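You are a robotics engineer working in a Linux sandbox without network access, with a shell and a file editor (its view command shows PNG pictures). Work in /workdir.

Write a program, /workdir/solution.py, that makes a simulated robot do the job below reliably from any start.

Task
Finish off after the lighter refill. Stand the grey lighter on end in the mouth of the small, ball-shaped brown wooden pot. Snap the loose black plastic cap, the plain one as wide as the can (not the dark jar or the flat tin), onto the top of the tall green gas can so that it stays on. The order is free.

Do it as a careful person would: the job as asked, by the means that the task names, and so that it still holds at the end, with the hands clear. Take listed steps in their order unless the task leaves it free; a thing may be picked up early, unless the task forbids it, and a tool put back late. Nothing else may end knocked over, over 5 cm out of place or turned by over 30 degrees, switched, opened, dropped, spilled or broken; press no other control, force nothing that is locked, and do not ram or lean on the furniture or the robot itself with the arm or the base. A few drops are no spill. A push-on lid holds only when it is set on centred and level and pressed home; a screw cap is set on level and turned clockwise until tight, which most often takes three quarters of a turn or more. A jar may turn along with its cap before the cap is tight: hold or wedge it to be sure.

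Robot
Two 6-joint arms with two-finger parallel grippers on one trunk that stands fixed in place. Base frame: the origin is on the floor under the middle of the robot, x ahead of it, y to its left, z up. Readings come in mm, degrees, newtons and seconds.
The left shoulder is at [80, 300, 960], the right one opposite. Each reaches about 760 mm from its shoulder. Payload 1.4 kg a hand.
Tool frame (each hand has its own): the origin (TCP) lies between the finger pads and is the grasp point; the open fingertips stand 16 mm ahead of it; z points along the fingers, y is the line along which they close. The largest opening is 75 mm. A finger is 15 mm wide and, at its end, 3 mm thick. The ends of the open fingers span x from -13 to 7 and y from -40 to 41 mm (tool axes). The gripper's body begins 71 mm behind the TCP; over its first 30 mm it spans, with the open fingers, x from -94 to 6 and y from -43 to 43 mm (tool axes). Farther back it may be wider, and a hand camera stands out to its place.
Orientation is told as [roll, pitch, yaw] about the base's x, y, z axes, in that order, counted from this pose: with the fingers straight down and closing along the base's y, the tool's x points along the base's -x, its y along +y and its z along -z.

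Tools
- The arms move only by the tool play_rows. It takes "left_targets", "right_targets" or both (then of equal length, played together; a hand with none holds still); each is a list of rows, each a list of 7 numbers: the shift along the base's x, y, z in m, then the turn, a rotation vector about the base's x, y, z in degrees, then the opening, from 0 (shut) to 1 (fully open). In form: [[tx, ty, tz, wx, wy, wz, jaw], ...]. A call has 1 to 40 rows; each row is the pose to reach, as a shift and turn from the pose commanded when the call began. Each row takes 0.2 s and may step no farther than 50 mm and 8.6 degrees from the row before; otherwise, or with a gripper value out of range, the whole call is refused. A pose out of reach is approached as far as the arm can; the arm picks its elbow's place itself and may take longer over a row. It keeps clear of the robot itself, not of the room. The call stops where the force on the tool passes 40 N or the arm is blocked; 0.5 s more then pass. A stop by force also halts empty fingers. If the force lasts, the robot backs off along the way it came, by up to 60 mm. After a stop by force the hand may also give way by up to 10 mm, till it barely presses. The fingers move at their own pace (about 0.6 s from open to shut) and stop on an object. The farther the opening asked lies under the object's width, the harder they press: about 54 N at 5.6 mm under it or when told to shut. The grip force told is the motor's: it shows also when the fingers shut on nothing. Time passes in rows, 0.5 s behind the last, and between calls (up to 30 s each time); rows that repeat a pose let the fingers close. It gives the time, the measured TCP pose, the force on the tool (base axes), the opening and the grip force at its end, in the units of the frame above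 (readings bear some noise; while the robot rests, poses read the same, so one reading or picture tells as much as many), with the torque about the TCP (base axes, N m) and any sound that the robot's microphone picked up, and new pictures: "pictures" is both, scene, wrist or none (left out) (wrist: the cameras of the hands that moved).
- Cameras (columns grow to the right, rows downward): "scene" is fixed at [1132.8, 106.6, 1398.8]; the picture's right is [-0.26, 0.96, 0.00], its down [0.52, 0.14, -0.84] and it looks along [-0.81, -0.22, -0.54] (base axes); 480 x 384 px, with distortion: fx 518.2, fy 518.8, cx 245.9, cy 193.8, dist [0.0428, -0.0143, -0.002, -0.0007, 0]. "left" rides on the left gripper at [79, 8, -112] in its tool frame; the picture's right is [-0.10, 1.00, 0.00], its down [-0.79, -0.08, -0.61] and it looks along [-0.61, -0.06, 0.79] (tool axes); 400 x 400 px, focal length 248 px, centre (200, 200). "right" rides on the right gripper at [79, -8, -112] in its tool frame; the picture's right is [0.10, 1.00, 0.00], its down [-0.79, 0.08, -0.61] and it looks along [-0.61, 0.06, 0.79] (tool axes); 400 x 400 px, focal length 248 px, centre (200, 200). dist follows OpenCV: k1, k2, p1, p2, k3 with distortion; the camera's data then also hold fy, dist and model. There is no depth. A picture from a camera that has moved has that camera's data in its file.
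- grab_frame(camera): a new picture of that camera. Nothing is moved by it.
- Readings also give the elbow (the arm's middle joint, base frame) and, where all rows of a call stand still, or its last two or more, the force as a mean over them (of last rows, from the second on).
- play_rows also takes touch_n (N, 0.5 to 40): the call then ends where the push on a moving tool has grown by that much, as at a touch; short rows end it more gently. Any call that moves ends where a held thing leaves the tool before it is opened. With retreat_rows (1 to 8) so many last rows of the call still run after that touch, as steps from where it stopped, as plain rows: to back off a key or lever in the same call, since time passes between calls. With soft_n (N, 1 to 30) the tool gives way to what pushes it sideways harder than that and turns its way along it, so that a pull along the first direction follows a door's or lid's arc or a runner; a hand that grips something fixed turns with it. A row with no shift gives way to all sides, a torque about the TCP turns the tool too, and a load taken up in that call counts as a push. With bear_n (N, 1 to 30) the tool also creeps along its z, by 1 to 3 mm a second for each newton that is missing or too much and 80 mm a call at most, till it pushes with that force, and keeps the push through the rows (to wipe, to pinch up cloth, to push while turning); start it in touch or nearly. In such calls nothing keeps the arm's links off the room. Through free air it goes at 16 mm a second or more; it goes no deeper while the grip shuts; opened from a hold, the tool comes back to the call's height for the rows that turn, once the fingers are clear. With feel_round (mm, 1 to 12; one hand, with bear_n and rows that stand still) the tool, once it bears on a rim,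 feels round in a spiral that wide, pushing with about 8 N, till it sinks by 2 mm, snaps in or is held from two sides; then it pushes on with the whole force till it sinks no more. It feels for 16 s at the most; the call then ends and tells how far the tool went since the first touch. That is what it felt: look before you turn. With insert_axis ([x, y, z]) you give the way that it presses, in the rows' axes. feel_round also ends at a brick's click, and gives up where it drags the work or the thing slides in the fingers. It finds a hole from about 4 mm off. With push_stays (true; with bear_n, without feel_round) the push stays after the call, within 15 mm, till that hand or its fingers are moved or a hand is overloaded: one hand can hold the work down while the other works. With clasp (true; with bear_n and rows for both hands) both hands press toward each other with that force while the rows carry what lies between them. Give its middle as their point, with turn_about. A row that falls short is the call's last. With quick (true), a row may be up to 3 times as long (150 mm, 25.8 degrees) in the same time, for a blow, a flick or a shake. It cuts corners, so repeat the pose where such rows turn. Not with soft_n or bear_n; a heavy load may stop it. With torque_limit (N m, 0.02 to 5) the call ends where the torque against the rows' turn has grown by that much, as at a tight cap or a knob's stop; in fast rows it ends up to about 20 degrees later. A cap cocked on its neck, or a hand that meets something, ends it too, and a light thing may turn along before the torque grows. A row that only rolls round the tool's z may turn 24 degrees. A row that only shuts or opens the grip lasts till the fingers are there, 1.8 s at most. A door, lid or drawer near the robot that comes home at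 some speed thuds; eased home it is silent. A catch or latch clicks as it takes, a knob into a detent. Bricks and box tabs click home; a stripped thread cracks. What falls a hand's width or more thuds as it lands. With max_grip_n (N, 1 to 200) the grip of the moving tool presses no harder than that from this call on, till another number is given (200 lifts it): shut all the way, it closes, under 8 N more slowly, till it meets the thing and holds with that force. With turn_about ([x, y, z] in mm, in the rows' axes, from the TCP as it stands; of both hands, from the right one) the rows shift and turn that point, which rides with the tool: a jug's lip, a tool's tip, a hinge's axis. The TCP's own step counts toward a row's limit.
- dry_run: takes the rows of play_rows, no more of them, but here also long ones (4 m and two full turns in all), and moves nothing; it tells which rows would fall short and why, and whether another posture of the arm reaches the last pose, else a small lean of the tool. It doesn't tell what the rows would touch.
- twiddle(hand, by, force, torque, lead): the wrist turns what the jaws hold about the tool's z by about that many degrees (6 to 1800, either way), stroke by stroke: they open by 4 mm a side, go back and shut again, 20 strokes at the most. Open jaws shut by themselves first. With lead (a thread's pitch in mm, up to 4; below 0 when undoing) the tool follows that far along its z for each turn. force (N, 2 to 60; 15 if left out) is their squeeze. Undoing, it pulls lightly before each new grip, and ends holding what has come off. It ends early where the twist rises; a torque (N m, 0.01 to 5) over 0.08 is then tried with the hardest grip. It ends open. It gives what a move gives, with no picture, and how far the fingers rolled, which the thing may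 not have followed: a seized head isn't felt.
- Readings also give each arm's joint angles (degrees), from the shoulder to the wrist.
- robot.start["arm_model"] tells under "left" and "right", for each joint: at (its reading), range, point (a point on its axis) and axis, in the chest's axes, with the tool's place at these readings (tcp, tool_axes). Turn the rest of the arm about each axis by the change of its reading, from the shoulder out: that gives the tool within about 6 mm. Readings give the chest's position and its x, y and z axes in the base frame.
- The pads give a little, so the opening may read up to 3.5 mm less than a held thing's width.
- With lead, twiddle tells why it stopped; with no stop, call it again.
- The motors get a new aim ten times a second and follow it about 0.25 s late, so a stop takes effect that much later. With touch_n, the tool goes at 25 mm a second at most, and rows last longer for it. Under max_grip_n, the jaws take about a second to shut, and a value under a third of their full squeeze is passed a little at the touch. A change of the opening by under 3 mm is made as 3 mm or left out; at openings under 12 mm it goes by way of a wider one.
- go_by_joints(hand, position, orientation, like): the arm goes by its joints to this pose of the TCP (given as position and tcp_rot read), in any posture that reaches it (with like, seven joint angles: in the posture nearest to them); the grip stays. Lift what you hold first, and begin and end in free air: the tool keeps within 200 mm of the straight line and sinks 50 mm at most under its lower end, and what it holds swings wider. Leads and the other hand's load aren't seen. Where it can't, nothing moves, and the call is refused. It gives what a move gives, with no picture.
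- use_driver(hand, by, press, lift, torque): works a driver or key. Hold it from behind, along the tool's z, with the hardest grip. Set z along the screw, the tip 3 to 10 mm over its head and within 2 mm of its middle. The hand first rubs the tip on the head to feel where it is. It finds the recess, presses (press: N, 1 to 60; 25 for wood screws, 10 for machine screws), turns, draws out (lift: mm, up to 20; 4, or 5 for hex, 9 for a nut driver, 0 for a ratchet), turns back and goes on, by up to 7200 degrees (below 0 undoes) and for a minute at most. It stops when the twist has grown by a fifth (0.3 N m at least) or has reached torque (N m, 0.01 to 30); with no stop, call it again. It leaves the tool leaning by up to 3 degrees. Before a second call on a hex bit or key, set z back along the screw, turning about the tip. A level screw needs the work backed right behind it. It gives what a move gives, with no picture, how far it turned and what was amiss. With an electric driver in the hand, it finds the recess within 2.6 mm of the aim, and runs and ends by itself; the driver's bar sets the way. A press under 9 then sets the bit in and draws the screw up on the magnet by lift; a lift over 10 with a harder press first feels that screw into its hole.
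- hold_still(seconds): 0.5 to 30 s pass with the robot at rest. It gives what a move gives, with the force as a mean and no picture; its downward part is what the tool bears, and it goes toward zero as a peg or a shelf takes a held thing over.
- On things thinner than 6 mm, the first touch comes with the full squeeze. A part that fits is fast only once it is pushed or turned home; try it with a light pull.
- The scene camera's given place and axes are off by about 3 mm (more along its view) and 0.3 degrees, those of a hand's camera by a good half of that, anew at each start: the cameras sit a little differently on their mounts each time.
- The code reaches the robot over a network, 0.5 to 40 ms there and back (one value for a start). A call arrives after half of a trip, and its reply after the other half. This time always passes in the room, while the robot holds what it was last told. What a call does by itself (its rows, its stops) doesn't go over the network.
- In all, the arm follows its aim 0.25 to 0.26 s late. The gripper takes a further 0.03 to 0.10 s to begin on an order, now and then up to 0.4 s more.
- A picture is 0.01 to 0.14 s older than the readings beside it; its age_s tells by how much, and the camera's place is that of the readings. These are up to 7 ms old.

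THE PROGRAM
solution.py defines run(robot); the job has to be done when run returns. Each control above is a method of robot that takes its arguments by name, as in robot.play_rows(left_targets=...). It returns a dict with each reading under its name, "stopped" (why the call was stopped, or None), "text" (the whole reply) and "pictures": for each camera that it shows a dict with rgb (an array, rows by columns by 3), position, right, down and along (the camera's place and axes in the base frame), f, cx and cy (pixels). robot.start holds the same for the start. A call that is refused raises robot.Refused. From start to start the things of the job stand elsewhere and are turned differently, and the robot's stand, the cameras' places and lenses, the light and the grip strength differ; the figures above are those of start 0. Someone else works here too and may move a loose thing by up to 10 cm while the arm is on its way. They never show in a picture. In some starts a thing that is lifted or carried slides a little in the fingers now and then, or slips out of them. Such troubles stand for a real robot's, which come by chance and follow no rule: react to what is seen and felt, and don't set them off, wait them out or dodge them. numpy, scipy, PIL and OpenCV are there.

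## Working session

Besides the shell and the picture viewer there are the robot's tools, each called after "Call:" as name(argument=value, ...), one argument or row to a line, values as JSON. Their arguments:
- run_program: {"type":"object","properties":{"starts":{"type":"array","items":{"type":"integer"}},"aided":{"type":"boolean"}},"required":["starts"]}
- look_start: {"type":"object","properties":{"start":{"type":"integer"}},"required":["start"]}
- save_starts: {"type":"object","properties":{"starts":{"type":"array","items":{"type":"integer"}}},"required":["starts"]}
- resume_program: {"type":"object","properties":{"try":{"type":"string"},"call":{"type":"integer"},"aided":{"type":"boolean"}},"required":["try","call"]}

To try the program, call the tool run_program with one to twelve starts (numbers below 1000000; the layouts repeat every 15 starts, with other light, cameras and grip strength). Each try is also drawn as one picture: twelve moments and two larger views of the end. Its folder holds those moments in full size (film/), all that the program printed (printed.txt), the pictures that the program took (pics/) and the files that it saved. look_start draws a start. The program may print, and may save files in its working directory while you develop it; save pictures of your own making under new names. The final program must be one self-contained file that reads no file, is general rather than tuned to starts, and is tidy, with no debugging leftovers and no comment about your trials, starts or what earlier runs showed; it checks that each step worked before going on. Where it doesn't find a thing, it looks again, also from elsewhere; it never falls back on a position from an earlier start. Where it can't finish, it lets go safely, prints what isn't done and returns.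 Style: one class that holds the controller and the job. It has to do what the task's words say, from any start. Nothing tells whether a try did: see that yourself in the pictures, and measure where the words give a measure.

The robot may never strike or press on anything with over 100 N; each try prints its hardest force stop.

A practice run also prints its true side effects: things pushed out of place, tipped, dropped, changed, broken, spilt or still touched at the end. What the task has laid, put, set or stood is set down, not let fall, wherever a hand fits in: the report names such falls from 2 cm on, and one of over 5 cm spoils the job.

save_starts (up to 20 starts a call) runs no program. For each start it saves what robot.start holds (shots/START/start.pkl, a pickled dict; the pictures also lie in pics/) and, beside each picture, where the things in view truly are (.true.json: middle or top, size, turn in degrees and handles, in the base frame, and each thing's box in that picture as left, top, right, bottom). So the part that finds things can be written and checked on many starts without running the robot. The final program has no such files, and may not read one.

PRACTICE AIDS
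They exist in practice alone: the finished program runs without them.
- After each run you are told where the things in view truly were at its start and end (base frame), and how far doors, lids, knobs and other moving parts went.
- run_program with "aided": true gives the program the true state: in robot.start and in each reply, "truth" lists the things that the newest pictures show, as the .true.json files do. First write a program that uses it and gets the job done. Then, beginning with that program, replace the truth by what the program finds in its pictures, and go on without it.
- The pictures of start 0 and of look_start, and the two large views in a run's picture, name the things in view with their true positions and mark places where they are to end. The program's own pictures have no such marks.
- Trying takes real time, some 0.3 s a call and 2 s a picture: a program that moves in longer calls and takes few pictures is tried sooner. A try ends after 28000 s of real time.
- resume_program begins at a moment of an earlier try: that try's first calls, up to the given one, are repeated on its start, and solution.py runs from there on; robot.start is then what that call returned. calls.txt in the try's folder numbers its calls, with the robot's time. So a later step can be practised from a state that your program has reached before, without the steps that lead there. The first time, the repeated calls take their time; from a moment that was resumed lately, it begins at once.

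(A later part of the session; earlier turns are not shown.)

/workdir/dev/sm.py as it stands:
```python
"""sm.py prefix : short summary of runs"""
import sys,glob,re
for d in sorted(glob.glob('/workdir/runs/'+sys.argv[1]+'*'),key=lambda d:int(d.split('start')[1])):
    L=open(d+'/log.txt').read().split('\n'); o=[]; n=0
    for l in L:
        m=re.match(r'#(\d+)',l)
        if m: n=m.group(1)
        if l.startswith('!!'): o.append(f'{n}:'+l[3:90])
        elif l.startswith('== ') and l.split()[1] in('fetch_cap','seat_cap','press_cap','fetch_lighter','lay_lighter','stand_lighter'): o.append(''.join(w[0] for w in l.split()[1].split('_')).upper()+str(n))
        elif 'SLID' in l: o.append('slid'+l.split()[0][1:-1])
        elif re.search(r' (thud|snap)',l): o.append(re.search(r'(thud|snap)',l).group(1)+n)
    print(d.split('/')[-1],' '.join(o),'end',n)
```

Call:
run_program(
  starts=[268846,376953,31422,882178,489254,509370,130651,351737],
)

```text
start 268846: the program ran to its end; ended at 160 s after 96 calls; force stops 0; side effects: none; picture: runs/036_start268846/film.png
truly, at the start (base frame, mm): pocket lighter middle [478.0, 45.0, 768.0], turned -85.0 degrees; small wooden pot middle [586.0, -285.0, 784.0], turned -130.0 degrees; butane can middle [499.0, 113.0, 857.0], turned -75.0 degrees; square file middle [433.0, 267.0, 763.0], turned -65.0 degrees; mechanical pencil middle [499.0, 219.0, 764.0], turned -48.0 degrees; steel micro spatula middle [465.0, 155.0, 762.0], turned 6.0 degrees; stubby screwdriver middle [562.0, 221.0, 770.0], turned 14.0 degrees; ballpoint pen middle [566.0, 215.0, 765.0], turned -94.0 degrees; clipper lever middle [604.0, 291.0, 767.0], turned to -0.0 degrees (shut 0.0, open 360.0); nail clipper middle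 [605.0, 293.0, 765.0], turned -109.0 degrees; brass spacer middle [618.0, 331.0, 764.0], turned 16.0 degrees; chewing gum pack middle [617.0, 234.0, 764.0], turned -39.0 degrees; thick filling nozzle middle [450.0, 78.0, 767.0], turned 0.0 degrees; splitter lead middle [580.0, 142.0, 764.0]; splitter lead middle [588.0, 138.0, 764.0]; smoked box lid middle [682.0, 311.0, 863.0], turned to -0.0 degrees (shut 0.0, open 110.0)
truly, at the end (base frame, mm): pocket lighter middle [586.0, -286.0, 804.0], turned -85.0 degrees; small wooden pot middle [586.0, -285.0, 784.0], turned -130.0 degrees; butane can middle [496.0, 112.0, 857.0], turned -76.0 degrees; can cap middle [496.0, 112.0, 959.0], turned 11.0 degrees; square file middle [433.0, 267.0, 763.0], turned -65.0 degrees; mechanical pencil middle [499.0, 219.0, 764.0], turned -48.0 degrees; stubby screwdriver middle [562.0, 221.0, 770.0], turned 14.0 degrees; ballpoint pen middle [566.0, 215.0, 765.0], turned -94.0 degrees; clipper lever middle [604.0, 291.0, 767.0], turned to -0.0 degrees (shut 0.0, open 360.0); paper tissue strip middle [484.0, 31.0, 763.0], its own corners [[429.0, -131.0, 760.0], [525.0, -135.0, 761.0], [540.0, 187.0, 782.0], [443.0, 170.0, 775.0]], 97% lying open; nail clipper middle [605.0, 293.0, 765.0], turned -109.0 degrees; splitter lead middle [580.0, 142.0, 764.0]; splitter socket middle [552.0, 97.0, 765.0], turned 82.0 degrees; splitter lead middle [588.0, 138.0, 764.0]; chewing gum pack middle [617.0, 234.0, 764.0], turned -39.0 degrees; splitter socket middle [565.0, 95.0, 765.0], turned 88.0 degrees
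truly, parts that move: clipper lever turns from 0 (shut) to 360 (open) degrees: -0 at the start, -0 to -0 on the way, -0 at the end; smoked box lid turns from 0 (shut) to 110 (open) degrees: -0 at the start, -0 to -0 on the way, -0 at the end; valve stem slides from 0 (shut) to 2 (open) mm: -0 at the start, -0 to -0 on the way, -0 at the end; gas lever slides from 0 (shut) to 3 (open) mm: -0 at the start, -0 to 0.1 on the way, -0 at the end; spark wheel turns from 0 (shut) to 360 (open) degrees: 0 at the start, 0 to 0 on the way, 0 at the end
t 159.8 calls 96 pics 39 cpu 21

start 376953: the program ran to its end; ended at 155 s after 100 calls; force stops 0; side effects: none; picture: runs/036_start376953/film.png
truly, at the start (base frame, mm): pocket lighter middle [478.0, 45.0, 768.0], turned -85.0 degrees; small wooden pot middle [635.0, -175.0, 784.0], turned -178.0 degrees; butane can middle [499.0, 113.0, 857.0], turned -75.0 degrees; square file middle [433.0, 267.0, 763.0], turned -65.0 degrees; mechanical pencil middle [499.0, 219.0, 764.0], turned -48.0 degrees; steel micro spatula middle [465.0, 155.0, 762.0], turned 6.0 degrees; stubby screwdriver middle [562.0, 221.0, 770.0], turned 14.0 degrees; ballpoint pen middle [566.0, 215.0, 765.0], turned -94.0 degrees; clipper lever middle [604.0, 291.0, 767.0], turned to -0.0 degrees (shut 0.0, open 360.0); nail clipper middle [605.0, 293.0, 765.0], turned -109.0 degrees; brass spacer middle [618.0, 331.0, 764.0], turned 16.0 degrees; thick filling nozzle middle [450.0, 78.0, 767.0], turned 0.0 degrees; chewing gum pack middle [617.0, 234.0, 764.0], turned -39.0 degrees; splitter lead middle [580.0, 142.0, 764.0]; splitter lead middle [588.0, 138.0, 764.0]; splitter socket middle [552.0, 97.0, 765.0],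 turned 82.0 degrees
truly, at the end (base frame, mm): pocket lighter middle [637.0, -174.0, 804.0], turned -74.0 degrees; small wooden pot middle [635.0, -175.0, 784.0], turned -178.0 degrees; butane can middle [500.0, 112.0, 857.0], turned -75.0 degrees; can cap middle [500.0, 112.0, 959.0], turned 10.0 degrees; square file middle [433.0, 267.0, 763.0], turned -65.0 degrees; steel micro spatula middle [465.0, 155.0, 762.0], turned 6.0 degrees; mechanical pencil middle [499.0, 219.0, 764.0], turned -48.0 degrees; stubby screwdriver middle [562.0, 221.0, 770.0], turned 14.0 degrees; ballpoint pen middle [566.0, 215.0, 765.0], turned -94.0 degrees; clipper lever middle [604.0, 291.0, 767.0], turned to -0.0 degrees (shut 0.0, open 360.0); splitter lead middle [580.0, 142.0, 764.0]; nail clipper middle [605.0, 293.0, 765.0], turned -109.0 degrees; splitter socket middle [552.0, 97.0, 765.0], turned 82.0 degrees; paper tissue strip middle [483.0, 29.0, 762.0], its own corners [[435.0, -140.0, 760.0], [531.0, -136.0, 760.0], [546.0, 195.0, 771.0], [441.0, 180.0, 763.0]], 100% lying open; splitter lead middle [588.0, 138.0, 764.0]; chewing gum pack middle [617.0, 234.0, 764.0], turned -39.0 degrees
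truly, parts that move: clipper lever turns from 0 (shut) to 360 (open) degrees: -0 at the start, -0 to -0 on the way, -0 at the end; gas lever slides from 0 (shut) to 3 (open) mm: -0 at the start, -0 to -0 on the way, -0 at the end; torch button slides from 0 (shut) to 2 (open) mm: -0 at the start, -0 to -0 on the way, -0 at the end; spark wheel turns from 0 (shut) to 360 (open) degrees: 0 at the start, 0 to 0 on the way, 0 at the end; valve stem slides from 0 (shut) to 2 (open) mm: -0 at the start, -0 to -0 on the way, -0 at the end
t 155.3 calls 100 pics 43 cpu 21

start 31422: the program ran to its end; ended at 149 s after 96 calls; force stops 0; side effects: none; picture: runs/036_start31422/film.png
truly, at the start (base frame, mm): pocket lighter middle [478.0, 45.0, 768.0], turned -85.0 degrees; small wooden pot middle [710.0, -154.0, 784.0], turned 13.0 degrees; butane can middle [499.0, 113.0, 857.0], turned -75.0 degrees; square file middle [433.0, 267.0, 763.0], turned -65.0 degrees; mechanical pencil middle [499.0, 219.0, 764.0], turned -48.0 degrees; steel micro spatula middle [465.0, 155.0, 762.0], turned 6.0 degrees; stubby screwdriver middle [562.0, 221.0, 770.0], turned 14.0 degrees; ballpoint pen middle [566.0, 215.0, 765.0], turned -94.0 degrees; clipper lever middle [604.0, 291.0, 767.0], turned to -0.0 degrees (shut 0.0, open 360.0); nail clipper middle [605.0, 293.0, 765.0], turned -109.0 degrees; brass spacer middle [618.0, 331.0, 764.0], turned 16.0 degrees; thick filling nozzle middle [450.0, 78.0, 767.0], turned 0.0 degrees; chewing gum pack middle [617.0, 234.0, 764.0], turned -39.0 degrees; splitter lead middle [580.0, 142.0, 764.0]; splitter lead middle [588.0, 138.0, 764.0]; splitter socket middle [552.0, 97.0, 765.0], turned 82.0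 degrees
truly, at the end (base frame, mm): pocket lighter middle [710.0, -154.0, 804.0], turned -70.0 degrees; small wooden pot middle [710.0, -154.0, 784.0], turned 13.0 degrees; butane can middle [499.0, 112.0, 857.0], turned -75.0 degrees; can cap middle [499.0, 112.0, 959.0], turned 18.0 degrees; square file middle [433.0, 267.0, 763.0], turned -65.0 degrees; steel micro spatula middle [465.0, 155.0, 762.0], turned 6.0 degrees; mechanical pencil middle [499.0, 219.0, 764.0], turned -48.0 degrees; stubby screwdriver middle [562.0, 221.0, 770.0], turned 14.0 degrees; ballpoint pen middle [566.0, 215.0, 765.0], turned -94.0 degrees; clipper lever middle [604.0, 291.0, 767.0], turned to -0.0 degrees (shut 0.0, open 360.0); splitter lead middle [580.0, 142.0, 764.0]; splitter socket middle [552.0, 97.0, 765.0], turned 82.0 degrees; nail clipper middle [605.0, 293.0, 765.0], turned -109.0 degrees; paper tissue strip middle [480.0, 26.0, 761.0], its own corners [[427.0, -143.0, 760.0], [523.0, -143.0, 760.0], [545.0, 195.0, 771.0], [441.0, 179.0, 763.0]], 100% lying open; splitter lead middle [588.0, 138.0, 764.0]; chewing gum pack middle [617.0, 234.0, 764.0], turned -39.0 degrees
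truly, parts that move: clipper lever turns from 0 (shut) to 360 (open) degrees: -0 at the start, -0 to -0 on the way, -0 at the end; valve stem slides from 0 (shut) to 2 (open) mm: -0 at the start, -0 to -0 on the way, -0 at the end; gas lever slides from 0 (shut) to 3 (open) mm: -0 at the start, -0 to -0 on the way, -0 at the end; spark wheel turns from 0 (shut) to 360 (open) degrees: 0 at the start, 0 to 0 on the way, 0 at the end; torch button slides from 0 (shut) to 2 (open) mm: -0 at the start, -0 to -0 on the way, -0 at the end
t 148.8 calls 96 pics 41 cpu 18

start 882178: the program ran to its end; ended at 151 s after 93 calls; force stops 0; side effects: none; picture: runs/036_start882178/film.png
truly, at the start (base frame, mm): pocket lighter middle [528.0, 95.0, 768.0], turned -85.0 degrees; small wooden pot middle [636.0, -224.0, 784.0], turned 173.0 degrees; butane can middle [549.0, 163.0, 857.0], turned -75.0 degrees; square file middle [483.0, 317.0, 763.0], turned -65.0 degrees; steel micro spatula middle [515.0, 205.0, 762.0], turned 6.0 degrees; mechanical pencil middle [549.0, 269.0, 764.0], turned -48.0 degrees; stubby screwdriver middle [612.0, 271.0, 770.0], turned 14.0 degrees; thick filling nozzle middle [500.0, 128.0, 767.0], turned 0.0 degrees; ballpoint pen middle [616.0, 265.0, 765.0], turned -94.0 degrees; splitter lead middle [630.0, 192.0, 764.0]; paper tissue strip middle [530.0, 76.0, 761.0], its own corners [[477.0, -93.0, 760.0], [573.0, -93.0, 760.0], [595.0, 245.0, 771.0], [491.0, 229.0, 763.0]], 100% lying open; splitter socket middle [602.0, 147.0, 765.0], turned 82.0 degrees; clipper lever middle [654.0, 341.0, 767.0], turned to -0.0 degrees (shut 0.0, open 360.0); nail clipper middle [655.0, 343.0, 765.0], turned -109.0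 degrees; splitter lead middle [638.0, 188.0, 764.0]; splitter socket middle [615.0, 145.0, 765.0], turned 88.0 degrees
truly, at the end (base frame, mm): pocket lighter middle [636.0, -225.0, 804.0], turned -80.0 degrees; small wooden pot middle [636.0, -224.0, 784.0], turned 173.0 degrees; butane can middle [549.0, 163.0, 857.0], turned -75.0 degrees; can cap middle [549.0, 163.0, 959.0], turned 11.0 degrees; square file middle [483.0, 317.0, 763.0], turned -65.0 degrees; steel micro spatula middle [515.0, 205.0, 762.0], turned 6.0 degrees; thick filling nozzle middle [501.0, 129.0, 767.0], turned -1.0 degrees; mechanical pencil middle [549.0, 269.0, 764.0], turned -48.0 degrees; spark wheel middle [636.0, -227.0, 843.0], turned to 0.0 degrees (shut 0.0, open 360.0); stubby screwdriver middle [612.0, 271.0, 770.0], turned 14.0 degrees; paper tissue strip middle [531.0, 79.0, 762.0], its own corners [[479.0, -87.0, 760.0], [574.0, -87.0, 760.0], [595.0, 245.0, 771.0], [491.0, 229.0, 763.0]], 100% lying open; ballpoint pen middle [616.0, 265.0, 765.0], turned -94.0 degrees; push pin middle [539.0, 59.0, 765.0], turned 34.0 degrees; splitter socket middle [602.0, 147.0, 765.0], turned 82.0 degrees; splitter lead middle [630.0, 192.0, 764.0]; splitter socket middle [615.0, 145.0, 765.0], turned 88.0 degrees
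truly, parts that move: clipper lever turns from 0 (shut) to 360 (open) degrees: -0 at the start, -0 to -0 on the way, -0 at the end; gas lever slides from 0 (shut) to 3 (open) mm: -0 at the start, -0 to -0 on the way, -0 at the end; spark wheel turns from 0 (shut) to 360 (open) degrees: 0 at the start, 0 to 0 on the way, 0 at the end; valve stem slides from 0 (shut) to 2 (open) mm: -0 at the start, -0 to -0 on the way, -0 at the end
t 151.4 calls 93 pics 39 cpu 20

start 489254: the program ran to its end; ended at 154 s after 99 calls; force stops 0; side effects: none; picture: runs/036_start489254/film.png
truly, at the start (base frame, mm): pocket lighter middle [478.0, -5.0, 768.0], turned -85.0 degrees; small wooden pot middle [590.0, -236.0, 784.0], turned -103.0 degrees; butane can middle [499.0, 63.0, 857.0], turned -75.0 degrees; square file middle [433.0, 217.0, 763.0], turned -65.0 degrees; mechanical pencil middle [499.0, 169.0, 764.0], turned -48.0 degrees; steel micro spatula middle [465.0, 105.0, 762.0], turned 6.0 degrees; stubby screwdriver middle [562.0, 171.0, 770.0], turned 14.0 degrees; push pin middle [488.0, -47.0, 765.0], turned 76.0 degrees; can cap middle [600.0, -100.0, 778.0], turned 0.0 degrees; ballpoint pen middle [566.0, 165.0, 765.0], turned -94.0 degrees; paper tissue strip middle [480.0, -24.0, 761.0], its own corners [[427.0, -193.0, 760.0], [523.0, -193.0, 760.0], [545.0, 145.0, 771.0], [441.0, 129.0, 763.0]], 100% lying open; clipper lever middle [604.0, 241.0, 767.0], turned to -0.0 degrees (shut 0.0, open 360.0); nail clipper middle [605.0, 243.0, 765.0], turned -109.0 degrees; thick filling nozzle middle [450.0, 28.0, 767.0], turned 0.0 degrees; brass spacer middle [618.0, 281.0, 764.0], turned 16.0 degrees; chewing gum pack middle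 [617.0, 184.0, 764.0], turned -39.0 degrees
truly, at the end (base frame, mm): pocket lighter middle [590.0, -237.0, 804.0], turned -77.0 degrees; small wooden pot middle [590.0, -236.0, 784.0], turned -103.0 degrees; butane can middle [499.0, 63.0, 857.0], turned -75.0 degrees; can cap middle [499.0, 63.0, 959.0], turned -9.0 degrees; mechanical pencil middle [499.0, 169.0, 764.0], turned -48.0 degrees; spark wheel middle [591.0, -239.0, 843.0], turned to 0.0 degrees (shut 0.0, open 360.0); stubby screwdriver middle [562.0, 171.0, 770.0], turned 14.0 degrees; ballpoint pen middle [566.0, 165.0, 765.0], turned -94.0 degrees; thick filling nozzle middle [450.0, 28.0, 767.0], turned 0.0 degrees; clipper lever middle [604.0, 241.0, 767.0], turned to -0.0 degrees (shut 0.0, open 360.0); nail clipper middle [605.0, 243.0, 765.0], turned -109.0 degrees; push pin middle [488.0, -45.0, 765.0], turned 77.0 degrees; brass spacer middle [618.0, 281.0, 764.0], turned 16.0 degrees; chewing gum pack middle [617.0, 184.0, 764.0], turned -39.0 degrees; paper tissue strip middle [480.0, -24.0, 761.0], its own corners [[427.0, -193.0, 760.0], [523.0, -193.0, 760.0], [545.0, 145.0, 771.0], [441.0, 129.0, 763.0]], 100% lying open; splitter lead middle [580.0, 92.0, 764.0]
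truly, parts that move: clipper lever turns from 0 (shut) to 360 (open) degrees: -0 at the start, -0 to -0 on the way, -0 at the end; torch button slides from 0 (shut) to 2 (open) mm: -0 at the start, -0 to -0 on the way, -0 at the end; gas lever slides from 0 (shut) to 3 (open) mm: -0 at the start, -0 to -0 on the way, -0 at the end; spark wheel turns from 0 (shut) to 360 (open) degrees: 0 at the start, 0 to 0 on the way, 0 at the end; valve stem slides from 0 (shut) to 2 (open) mm: -0 at the start, -0 to -0 on the way, -0 at the end; upper ear cup turns from 0 (shut) to 60 (open) degrees: -0 at the start, -0 to -0 on the way, -0 at the end; smoked box lid turns from 0 (shut) to 110 (open) degrees: -0 at the start, -0 to -0 on the way, -0 at the end
t 154.0 calls 99 pics 42 cpu 21

start 509370: the program ran to its end; ended at 146 s after 89 calls; force stops 0; side effects: none; picture: runs/036_start509370/film.png
truly, at the start (base frame, mm): pocket lighter middle [528.0, 45.0, 768.0], turned -85.0 degrees; small wooden pot middle [569.0, -249.0, 784.0], turned 132.0 degrees; butane can middle [549.0, 113.0, 857.0], turned -75.0 degrees; square file middle [483.0, 267.0, 763.0], turned -65.0 degrees; mechanical pencil middle [549.0, 219.0, 764.0], turned -48.0 degrees; steel micro spatula middle [515.0, 155.0, 762.0], turned 6.0 degrees; stubby screwdriver middle [612.0, 221.0, 770.0], turned 14.0 degrees; ballpoint pen middle [616.0, 215.0, 765.0], turned -94.0 degrees; thick filling nozzle middle [500.0, 78.0, 767.0], turned 0.0 degrees; clipper lever middle [654.0, 291.0, 767.0], turned to -0.0 degrees (shut 0.0, open 360.0); nail clipper middle [655.0, 293.0, 765.0], turned -109.0 degrees; brass spacer middle [668.0, 331.0, 764.0], turned 16.0 degrees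; chewing gum pack middle [667.0, 234.0, 764.0], turned -39.0 degrees; splitter lead middle [630.0, 142.0, 764.0]; splitter socket middle [602.0, 97.0, 765.0], turned 82.0 degrees; splitter lead middle [638.0, 138.0, 764.0]
truly, at the end (base frame, mm): pocket lighter middle [572.0, -250.0, 804.0], turned -82.0 degrees; small wooden pot middle [569.0, -249.0, 784.0], turned 132.0 degrees; butane can middle [549.0, 113.0, 857.0], turned -75.0 degrees; spark wheel middle [572.0, -252.0, 843.0], turned to 0.0 degrees (shut 0.0, open 360.0); square file middle [483.0, 267.0, 763.0], turned -65.0 degrees; can cap middle [549.0, 113.0, 959.0], turned 10.0 degrees; mechanical pencil middle [549.0, 219.0, 764.0], turned -48.0 degrees; thick filling nozzle middle [500.0, 78.0, 767.0], turned 0.0 degrees; stubby screwdriver middle [612.0, 221.0, 770.0], turned 14.0 degrees; ballpoint pen middle [616.0, 215.0, 765.0], turned -94.0 degrees; paper tissue strip middle [531.0, 26.0, 761.0], its own corners [[480.0, -143.0, 760.0], [575.0, -142.0, 760.0], [595.0, 195.0, 771.0], [491.0, 179.0, 763.0]], 100% lying open; splitter socket middle [602.0, 97.0, 765.0], turned 82.0 degrees; clipper lever middle [654.0, 291.0, 767.0], turned to -0.0 degrees (shut 0.0, open 360.0); splitter lead middle [630.0, 142.0, 764.0]; nail clipper middle [655.0, 293.0, 765.0], turned -109.0 degrees; push pin middle [538.0, 5.0, 765.0], turned 76.0 degrees
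truly, parts that move: clipper lever turns from 0 (shut) to 360 (open) degrees: -0 at the start, -0 to -0 on the way, -0 at the end; gas lever slides from 0 (shut) to 3 (open) mm: -0 at the start, -0 to -0 on the way, -0 at the end; torch button slides from 0 (shut) to 2 (open) mm: -0 at the start, -0 to -0 on the way, -0 at the end; spark wheel turns from 0 (shut) to 360 (open) degrees: 0 at the start, 0 to 0 on the way, 0 at the end; valve stem slides from 0 (shut) to 2 (open) mm: -0 at the start, -0 to -0 on the way, -0 at the end
t 146.4 calls 89 pics 37 cpu 17

start 130651: the program ran to its end; ended at 184 s after 120 calls; force stops 0; side effects: none; picture: runs/036_start130651/film.png
truly, at the start (base frame, mm): pocket lighter middle [478.0, 45.0, 768.0], turned -85.0 degrees; small wooden pot middle [586.0, -285.0, 784.0], turned -130.0 degrees; butane can middle [499.0, 113.0, 857.0], turned -75.0 degrees; square file middle [433.0, 267.0, 763.0], turned -65.0 degrees; mechanical pencil middle [499.0, 219.0, 764.0], turned -48.0 degrees; steel micro spatula middle [465.0, 155.0, 762.0], turned 6.0 degrees; stubby screwdriver middle [562.0, 221.0, 770.0], turned 14.0 degrees; ballpoint pen middle [566.0, 215.0, 765.0], turned -94.0 degrees; clipper lever middle [604.0, 291.0, 767.0], turned to -0.0 degrees (shut 0.0, open 360.0); nail clipper middle [605.0, 293.0, 765.0], turned -109.0 degrees; brass spacer middle [618.0, 331.0, 764.0], turned 16.0 degrees; thick filling nozzle middle [450.0, 78.0, 767.0], turned 0.0 degrees; chewing gum pack middle [617.0, 234.0, 764.0], turned -39.0 degrees; splitter lead middle [580.0, 142.0, 764.0]; splitter lead middle [588.0, 138.0, 764.0]; splitter socket middle [552.0, 97.0, 765.0], turned 82.0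 degrees
truly, at the end (base frame, mm): pocket lighter middle [587.0, -287.0, 804.0], turned -86.0 degrees; small wooden pot middle [586.0, -285.0, 784.0], turned -130.0 degrees; butane can middle [503.0, 94.0, 857.0], turned -113.0 degrees; square file middle [433.0, 267.0, 763.0], turned -65.0 degrees; can cap middle [503.0, 94.0, 959.0], turned -45.0 degrees; mechanical pencil middle [499.0, 219.0, 764.0], turned -48.0 degrees; stubby screwdriver middle [562.0, 221.0, 770.0], turned 14.0 degrees; ballpoint pen middle [566.0, 215.0, 765.0], turned -94.0 degrees; paper tissue strip middle [475.0, 37.0, 764.0], its own corners [[395.0, -119.0, 758.0], [489.0, -134.0, 760.0], [569.0, 178.0, 771.0], [465.0, 189.0, 773.0]], 100% lying open; splitter lead middle [580.0, 142.0, 764.0]; splitter socket middle [552.0, 97.0, 765.0], turned 82.0 degrees; splitter lead middle [588.0, 138.0, 764.0]; push pin middle [476.0, 13.0, 765.0], turned 174.0 degrees; splitter socket middle [565.0, 95.0, 765.0], turned 88.0 degrees; chewing gum pack middle [617.0, 234.0, 764.0], turned -39.0 degrees; thin gold ring middle [583.0, 118.0, 762.0], turned 19.0 degrees
truly, parts that move: clipper lever turns from 0 (shut) to 360 (open) degrees: -0 at the start, -0 to -0 on the way, -0 at the end; valve stem slides from 0 (shut) to 2 (open) mm: -0 at the start, -0 to -0 on the way, -0 at the end; gas lever slides from 0 (shut) to 3 (open) mm: -0 at the start, -0 to -0 on the way, -0 at the end; spark wheel turns from 0 (shut) to 360 (open) degrees: 0 at the start, 0 to 0 on the way, 0 at the end; torch button slides from 0 (shut) to 2 (open) mm: -0 at the start, -0 to -0 on the way, -0 at the end; upper ear cup turns from 0 (shut) to 60 (open) degrees: -0 at the start, -0 to -0 on the way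, -0 at the end
Setback: the can has moved.
Setback: the can is not where it was.
t 183.7 calls 120 pics 51 cpu 27

start 351737: the program ran to its end; ended at 161 s after 105 calls; force stops 0; side effects: none; picture: runs/036_start351737/film.png
truly, at the start (base frame, mm): pocket lighter middle [478.0, -5.0, 768.0], turned -85.0 degrees; small wooden pot middle [581.0, -265.0, 784.0], turned 71.0 degrees; butane can middle [499.0, 63.0, 857.0], turned -75.0 degrees; square file middle [433.0, 217.0, 763.0], turned -65.0 degrees; mechanical pencil middle [499.0, 169.0, 764.0], turned -48.0 degrees; steel micro spatula middle [465.0, 105.0, 762.0], turned 6.0 degrees; push pin middle [488.0, -47.0, 765.0], turned 76.0 degrees; stubby screwdriver middle [562.0, 171.0, 770.0], turned 14.0 degrees; can cap middle [600.0, -100.0, 778.0], turned 0.0 degrees; ballpoint pen middle [566.0, 165.0, 765.0], turned -94.0 degrees; paper tissue strip middle [480.0, -24.0, 761.0], its own corners [[427.0, -193.0, 760.0], [523.0, -193.0, 760.0], [545.0, 145.0, 771.0], [441.0, 129.0, 763.0]], 100% lying open; clipper lever middle [604.0, 241.0, 767.0], turned to -0.0 degrees (shut 0.0, open 360.0); thick filling nozzle middle [450.0, 28.0, 767.0], turned 0.0 degrees; nail clipper middle [605.0, 243.0, 765.0], turned -109.0 degrees; brass spacer middle [618.0, 281.0, 764.0], turned 16.0 degrees; spark wheel middle [517.0, -4.0, 768.0], turned to 0.0 degrees (shut 0.0, open 360.0)
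truly, at the end (base frame, mm): pocket lighter middle [580.0, -266.0, 804.0], turned -83.0 degrees; small wooden pot middle [581.0, -265.0, 784.0], turned 71.0 degrees; butane can middle [501.0, 65.0, 857.0], turned -83.0 degrees; square file middle [433.0, 217.0, 763.0], turned -65.0 degrees; can cap middle [502.0, 65.0, 959.0], turned -16.0 degrees; spark wheel middle [580.0, -269.0, 843.0], turned to 0.0 degrees (shut 0.0, open 360.0); mechanical pencil middle [499.0, 169.0, 764.0], turned -48.0 degrees; stubby screwdriver middle [562.0, 171.0, 770.0], turned 14.0 degrees; ballpoint pen middle [566.0, 165.0, 765.0], turned -94.0 degrees; thick filling nozzle middle [446.0, 33.0, 765.0], turned -71.0 degrees; push pin middle [483.0, -39.0, 765.0], turned 71.0 degrees; clipper lever middle [604.0, 241.0, 767.0], turned to -0.0 degrees (shut 0.0, open 360.0); nail clipper middle [605.0, 243.0, 765.0], turned -109.0 degrees; paper tissue strip middle [477.0, -18.0, 763.0], its own corners [[417.0, -179.0, 760.0], [513.0, -182.0, 760.0], [561.0, 116.0, 761.0], [460.0, 137.0, 768.0]], 95% lying open; chewing gum pack middle [617.0, 184.0, 764.0], turned -39.0 degrees; splitter lead middle [580.0, 92.0, 764.0]
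truly, parts that move: clipper lever turns from 0 (shut) to 360 (open) degrees: -0 at the start, -0 to -0 on the way, -0 at the end; spark wheel turns from 0 (shut) to 360 (open) degrees: 0 at the start, 0 to 0 on the way, 0 at the end; torch button slides from 0 (shut) to 2 (open) mm: -0 at the start, -0 to -0 on the way, -0 at the end; gas lever slides from 0 (shut) to 3 (open) mm: -0 at the start, -0 to -0 on the way, -0 at the end; valve stem slides from 0 (shut) to 2 (open) mm: -0 at the start, -0 to -0 on the way, -0 at the end
Setback: the way to the cap is blocked.
t 161.3 calls 105 pics 44 cpu 21
```

```bash
cd /workdir; python3 dev/sm.py 036; grep -n "" runs/036_start130651/log.txt | sed -n '/seat_cap/,$p' | cut -c1-220 | head -120
```

```text
036_start31422 FL0 LL19 FL25 SL38 slid41 FC54 SC66 PC82 snap91 end 95
036_start130651 FL0 LL17 FL24 SL37 slid41 FC57 slid76 SC75 slid87 PC93 100:Setback: the can has moved. PC100 105:Setback: the can is not where it was. PC105 snap115 end 119
036_start268846 FL0 LL17 FL24 SL37 slid41 FC53 SC66 slid70 PC82 snap91 end 95
036_start351737 FL0 LL21 FL27 SL40 slid44 FC60 68:Setback: the way to the cap is blocked. FC68 slid78 SC77 PC91 snap100 end 104
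036_start376953 FL0 LL17 FL23 SL38 FC53 SC68 slid72 slid78 PC86 snap95 end 99
036_start489254 FL0 LL17 FL23 SL40 slid43 FC55 slid68 SC67 PC85 snap94 end 98
036_start509370 FL0 LL17 FL23 SL34 FC50 slid63 SC62 PC75 snap84 end 88
036_start882178 FL0 LL19 slid22 FL25 SL40 slid46 FC53 SC65 slid77 PC79 snap88 end 92
124:== seat_cap ['left']
125:== find ['can']
126:#77 t=130.2 play_rows left n=31  [498.6, 114.1, 1025.4] [-0.4, -40.9, -21.0] w 47.3 F [3.9, -3.1, 2.4]   | miss [3.0, 1.3, 2.2]
127:#78 t=131.1 play_rows left n=2  [494.2, 112.4, 1012.1] [-1.0, -40.9, -21.3] w 47.3 F [3.6, -2.0, 1.0]   | miss [-0.7, -1.0, -0.3]
128:   [79] grip cap merit 0.84 steady 0.84 tw [0.1, 0.2, 0.0, 0.4, -0.1, 0.4]  foot [14.2, 0.0, 22.9] pitch 41.4 
129:   [79 left] track can ok merit 0.77 m 0.77 sh 0.52 sur 0.7 tw [3.1, 1.2, -0.3] at [497.8, 111.5, 869.0]
130:#80 t=133.0 play_rows left n=3  [497.6, 117.6, 994.7] [0.1, -41.1, -22.0] w 52.7 F [1.2, -0.3, 1.9]   | miss [1.5, 2.6, -0.6]
131:   [81] grip cap merit 0.81 steady 0.81 tw [-0.1, -0.0, 0.1, 1.0, -0.2, -0.6]  foot [14.5, -0.1, 22.5] pitch 41.2 
132:   [81 left] track can ok merit 0.73 m 0.73 sh 0.50 sur 0.9 tw [-0.5, 0.6, -0.3] at [498.1, 111.4, 869.0]
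133:#82 t=134.8 play_rows left n=4  [497.3, 114.8, 978.9] [-0.1, -40.2, -22.1] w 53.0 F [-0.6, 1.5, 0.0]   | miss [-0.5, -0.1, -2.1]
134:== settle ['left']
135:   [83] grip cap merit 0.82 steady 0.80 tw [-0.2, -0.2, 0.1, 1.3, -0.0, -1.4]  foot [14.5, 0.0, 22.3] pitch 41.0 
136:   [83 left] track can ok merit 0.76 m 0.76 sh 0.50 sur 1.2 tw [-1.1, -1.5, 0.5] at [498.2, 111.3, 869.0]
137:#84 t=136.3 play_rows left n=3  [496.1, 114.0, 969.3] [-0.3, -39.9, -22.0] w 53.0 F [-4.1, 1.6, -0.1]   | miss [-1.1, 0.2, -3.8]
138:== settle ['left']
139:   [85] grip cap merit 0.61 steady 0.67 tw [0.5, 0.8, -0.5, 8.0, 0.4, 3.9]  foot [14.3, 0.2, 22.4] pitch 41.1 
140:   [85 left] track can ok merit 0.81 m 0.81 sh 0.49 sur 0.8 tw [1.1, -0.3, -0.7] at [498.2, 111.3, 869.0]
141:#86 t=137.7 play_rows left n=2  [497.6, 112.7, 970.1] [-0.3, -40.3, -21.9] w 53.0 F [0.9, 0.1, 1.3]   | miss [0.3, -1.2, -0.4]
142:   [87] grip cap merit 0.85 steady 0.69 tw [-0.3, -0.1, 0.2, 1.6, -0.2, -1.0] SLID foot [15.4, -0.1, 21.5] pitch 41.3 
143:   [87 left] track can ok merit 0.80 m 0.80 sh 0.49 sur 0.8 tw [0.4, -0.8, -0.6] at [498.3, 111.3, 869.0]
144:#88 t=139.0 play_rows left n=2  [498.4, 112.8, 970.0] [-0.1, -40.5, -22.0] w 53.0 F [-3.1, 2.0, -1.1]   | miss [0.2, -0.0, 0.5]
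145:   [89] grip cap merit 0.85 steady 0.85 tw [-0.1, -0.1, 0.1, -0.1, 0.3, -0.1]  foot [15.3, 0.2, 21.5] pitch 41.3 
146:   [89 left] track can ok merit 0.80 m 0.80 sh 0.49 sur 0.5 tw [0.6, 0.1, -0.8] at [498.3, 111.3, 869.0]
147:#90 t=140.5 play_rows left n=3  [500.5, 113.4, 964.2] [-0.9, -40.8, -21.6] w 53.0 F [-1.5, -0.2, 2.7]   | miss [0.6, 0.1, -0.9]
148:   [91] grip cap merit 0.73 steady 0.72 tw [0.1, 4.3, -0.1, 4.9, -0.0, 4.7]  foot [15.1, -0.0, 21.4] pitch 41.4 
149:== release ['left']
150:#92 t=142.0 play_rows left n=3 {'max_grip_n': 200} [500.6, 114.1, 962.0] [-1.2, -40.4, -21.4] w 75.1 F [-2.0, -0.1, 0.4]   | miss [0.3, 0.7, -2.4]
151:#93 t=143.9 play_rows left n=7  [451.0, 135.8, 985.9] [-1.2, -40.7, -21.3] w 75.1 F [4.2, -1.5, 1.1]   | miss [1.2, 0.3, -0.6]
152:== check_cap
153:   [94 left] track can ok merit 0.79 m 0.79 sh 0.76 sur 1.1 tw [1.3, 0.4, -2.2] at [498.6, 111.3, 869.0]
154:   ONCAN True merit 0.84
155:== press_cap []
156:== find ['can']
157:#95 t=148.3 play_rows left n=16  [470.0, 125.3, 1014.2] [-0.4, -23.1, -21.6] w 75.1 F [-4.3, 1.6, -2.9]   | miss [-2.4, 0.2, -2.1]
158:== check_cap
159:   [96 left] track can ok merit 0.82 m 0.82 sh 0.89 sur 1.0 tw [-1.1, -1.6, -1.4] at [498.8, 111.1, 869.0]
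160:   ONCAN True merit 0.67
161:#97 t=150.3 play_rows left n=3 {'max_grip_n': 200} [469.7, 124.8, 1014.4] [-0.3, -23.1, -21.7] w 0.0 F [-4.0, 2.2, -1.6]   | miss [-0.2, -0.4, -0.0]
162:#98 t=152.2 play_rows left n=7  [497.5, 112.6, 1008.3] [-0.1, -23.3, -21.8] w 0.0 F [-11.5, 5.0, -5.1]   | miss [-1.4, 0.4, -1.2]
163:   [99 left] track can ok merit 0.79 m 0.79 sh 0.74 sur 0.6 tw [-0.6, 0.1, 0.4] at [499.0, 111.0, 869.0]
164:#100 t=153.8 play_rows left n=3  [498.0, 114.5, 996.4] [-0.4, -23.5, -21.1] w 0.0 F [0.8, -0.7, 0.3]   | miss [-0.5, 1.4, -0.2]
165:== settle ['left']
166:   [101 left] track can NO merit 0.41 m 0.41 sh 0.73 sur 2.2 tw [-0.8, 1.7, 2.7] at [499.0, 111.0, 869.0]
167:   [101 left] search can ok merit 0.61 m 0.61 sh 0.50 sur 2.0 tw [-5.1, -0.9, -1.5] at [603.9, 33.6, 869.0]
168:!! Setback: the can has moved.
169:== press_cap []
170:== find ['can']
171:#102 t=157.6 play_rows left n=10  [570.8, 50.8, 1013.3] [-2.3, -47.3, -22.8] w 0.0 F [2.5, -1.2, 1.8]   | miss [-2.4, -1.7, 1.4]
172:#103 t=159.7 play_rows left n=3 {'max_grip_n': 200} [571.4, 51.6, 1013.5] [-2.2, -47.3, -22.7] w 75.1 F [-1.2, 0.5, -1.0]   | miss [0.0, 0.0, 0.0]
173:== check_cap
174:   [104 left] track can NO merit 0.00 m 0.07 sh 0.52 sur 1.9 tw [-2.5, 0.2, -6.6] at [603.9, 33.6, 869.0]
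175:   [104 left] search can NO merit 0.12 m 0.30 sh 0.33 sur 0.3 tw [-0.2, 0.5, 0.6] at [603.9, 33.6, 869.0]
176:#105 t=161.6 hold_still right n=0 {'seconds': 0.5} [344.2, -259.6, 963.6] [1.5, -9.2, -0.1] w 75.1 F [1.1, 0.6, 0.1]  
177:   [106 left] track can NO merit 0.00 m 0.10 sh 0.47 sur 5.4 tw [0.3, 28.9, -19.8] at [603.9, 33.6, 869.0]
178:   [106 left] search can NO merit 0.13 m 0.32 sh 0.33 sur 0.4 tw [1.6, 0.5, -1.1] at [603.9, 33.6, 869.0]
179:   ONCAN True merit 0.13
180:!! Setback: the can is not where it was.
181:== press_cap []
182:== find ['can']
183:   [107 scene] track pot ok merit 0.80 m 0.80 sh 1.00 sur 0.3 tw [-5.5, -6.6, -7.0] at [585.1, -288.6, 785.0]
184:   [107 scene] search can ok merit 0.87 m 0.87 sh 1.00 sur 0.7 tw [-25.3, -14.8, -2.5] at [506.4, 100.0, 869.0]
185:#108 t=167.4 play_rows left n=15  [478.8, 116.1, 1016.4] [-0.6, -24.0, -22.4] w 75.1 F [6.1, -3.0, 3.2]   | miss [0.7, 0.9, -0.5]
186:== check_cap
187:   [109 left] track can ok merit 0.75 m 0.75 sh 0.88 sur 1.1 tw [3.4, 3.0, 0.5] at [507.0, 100.4, 869.0]
188:   ONCAN True merit 0.60
189:#110 t=169.6 play_rows left n=3 {'max_grip_n': 200} [478.9, 116.3, 1016.4] [-0.6, -24.0, -22.4] w 0.0 F [3.3, -1.7, 1.3]   | miss [0.4, 0.8, -0.0]
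190:#111 t=171.6 play_rows left n=7  [508.7, 107.4, 1009.9] [-0.1, -23.8, -22.7] w 0.0 F [-7.0, 2.3, -3.7]   | miss [1.0, 1.9, -0.4]
191:   [112 left] track can ok merit 0.75 m 0.75 sh 0.73 sur 0.9 tw [0.5, 0.8, -0.5] at [507.6, 100.4, 869.0]
192:#113 t=173.3 play_rows left n=4  [508.1, 105.3, 997.0] [0.0, -23.8, -22.7] w 0.0 F [10.0, -4.2, 4.7]   | miss [-0.3, -0.1, -0.1]
193:== settle ['left']
194:   [114 left] track can ok merit 0.75 m 0.75 sh 0.73 sur 1.1 tw [-1.0, -1.6, -0.2] at [507.6, 100.4, 869.0]
195:#115 t=175.4 play_rows left n=5 {'quick': True} [505.8, 105.1, 1001.3] [-0.2, -22.7, -22.7] w 0.0 F [-2.2, 1.7, -1.3]  snap | miss [-2.6, -0.2, -7.8]
196:#116 t=177.1 play_rows left n=6  [481.8, 116.9, 1025.3] [-0.4, -24.9, -22.2] w 0.0 F [5.6, -2.2, 2.3]   | miss [1.7, 0.4, 8.1]
197:#117 t=179.0 play_rows left n=3 {'max_grip_n': 200} [481.7, 116.6, 1025.1] [-0.4, -24.9, -22.2] w 75.1 F [0.1, 0.4, 0.1]   | miss [-0.3, 0.1, -0.9]
198:== check_cap
199:   [118 left] track can ok merit 0.87 m 0.87 sh 0.83 sur 3.1 tw [-2.5, -6.4, -3.5] at [507.3, 100.0, 869.0]
200:   ONCAN True merit 0.80
201:#119 t=183.7 play_rows left n=18  [342.3, 256.6, 962.9] [0.7, -7.4, 2.2] w 75.1 F [3.2, -1.3, 1.8]   | miss [2.3, 0.7, 4.5]
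202:   [120 scene] track can NO merit 0.38 m 0.38 sh 1.00 sur 2.3 tw [14.7, 6.8, 15.9] at [507.2, 99.7, 869.0]
203:   [120 scene] track pot ok merit 0.82 m 0.82 sh 1.00 sur 0.2 tw [-4.3, -5.2, -5.5] at [585.7, -289.6, 785.0]
204:   [120 scene] search can ok merit 0.89 m 0.89 sh 1.00 sur 0.2 tw [-7.7, -3.7, -3.3] at [503.5, 91.6, 869.0]
```

View /workdir/runs/036_start130651/film.png

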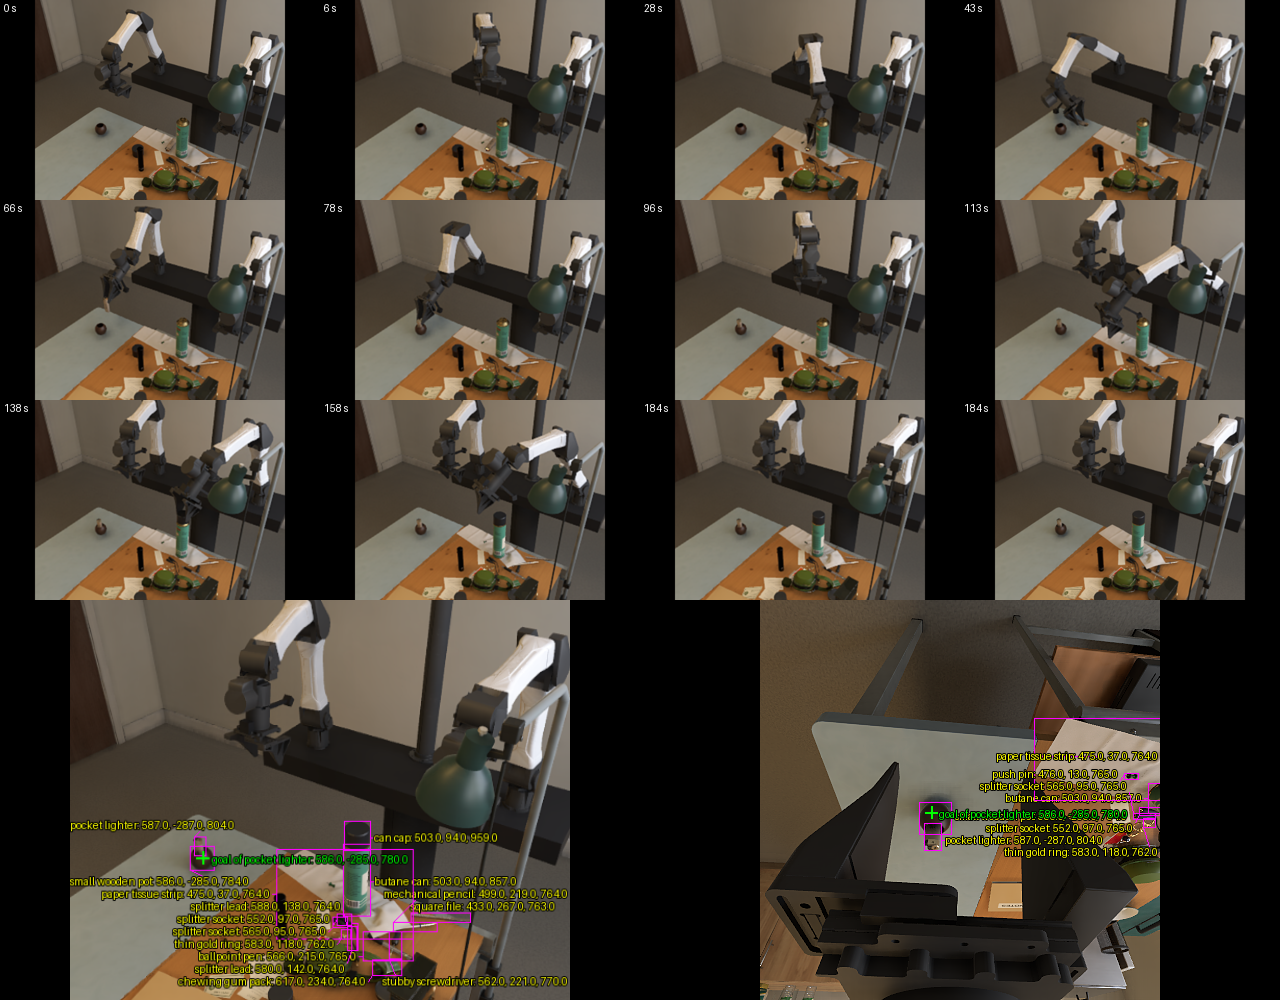

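```bash
cd /workdir; python3 dev/sh.py 036_start130651 3 1.5 96,99,101,104,109,112; cat dev/sh.py | head -20
```

```text
"""sh.py rundir cols scale [first last | list] : overlay sheet -> v/a.png"""
import sys,pickle,glob,cv2,numpy as np
d=glob.glob('/workdir/runs/'+sys.argv[1])[0]; cols=int(sys.argv[2]); sc=float(sys.argv[3])
S=pickle.load(open(d+'/shots.pkl','rb'))
a=sys.argv[4:]
if a and '-' in a[0]:
    lo,hi=map(int,a[0].split('-')); S=[s for s in S if lo<=s[0]<=hi]
elif a: S=[s for s in S if s[0] in map(int,a)]
ims=[]
for n,cam,rgb,ov in S:
    if rgb is None: continue
    im=np.zeros((400,480 if any(s[1]=='scene' for s in S) else 400,3),np.uint8); im[:rgb.shape[0],:rgb.shape[1]]=rgb[:,:,::-1]
    if not any(s[1]=='scene' for s in S): im=im[:290]
    im=cv2.resize(im,None,fx=sc,fy=sc,interpolation=cv2.INTER_CUBIC)
    for name,ok,merit,parts in ov:
        col=(0,255,0) if ok else (0,0,255)
        for p in parts:
            for x,y in ((p[::2]+.5)*sc-.5):
                if abs(x)<5000 and abs(y)<5000: cv2.circle(im,(int(round(x)),int(round(y))),0,col,1)
        if parts and (ok or merit>.2):Traceback (most recent call last):
  File "/workdir/dev/sh.py", line 8, in <module>
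    elif a: S=[s for s in S if s[0] in map(int,a)]
                               ^^^^^^^^^^^^^^^^^^
ValueError: invalid literal for int() with base 10: '96,99,101,104,109,112'
```

View /workdir/v/a.png

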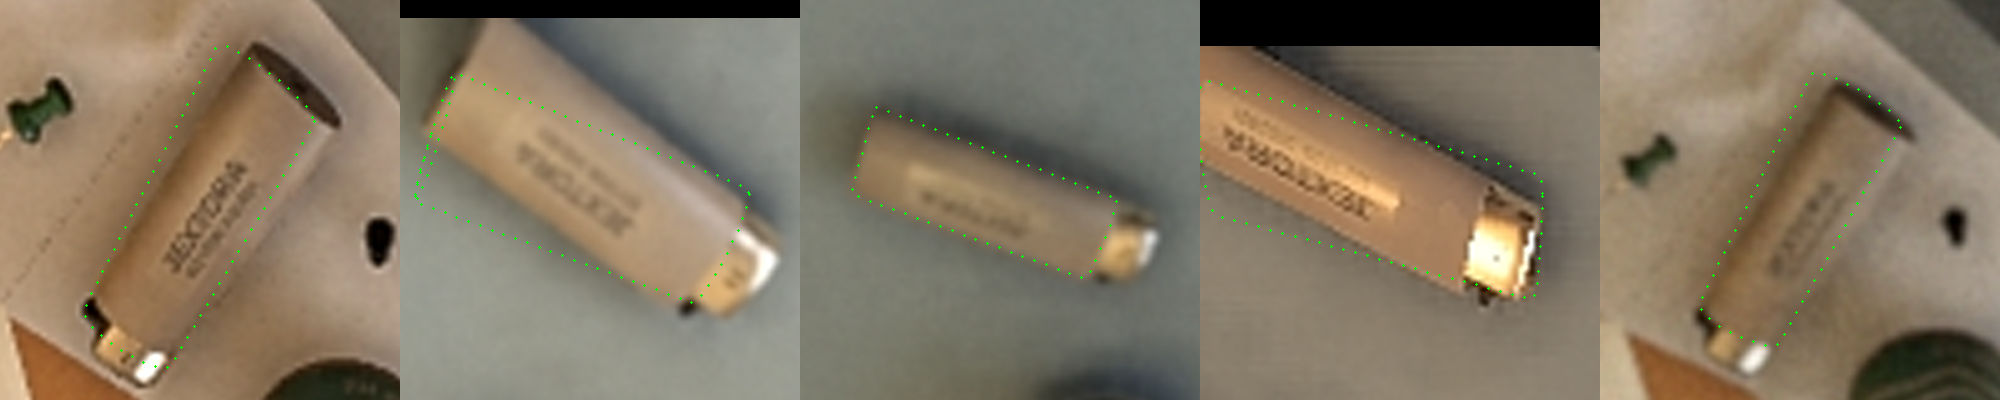

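```bash
cd /workdir; python3 dev/sh.py 036_start130651 3 1.5 96 99 101 104 112 114
```

```text
(no output)
```

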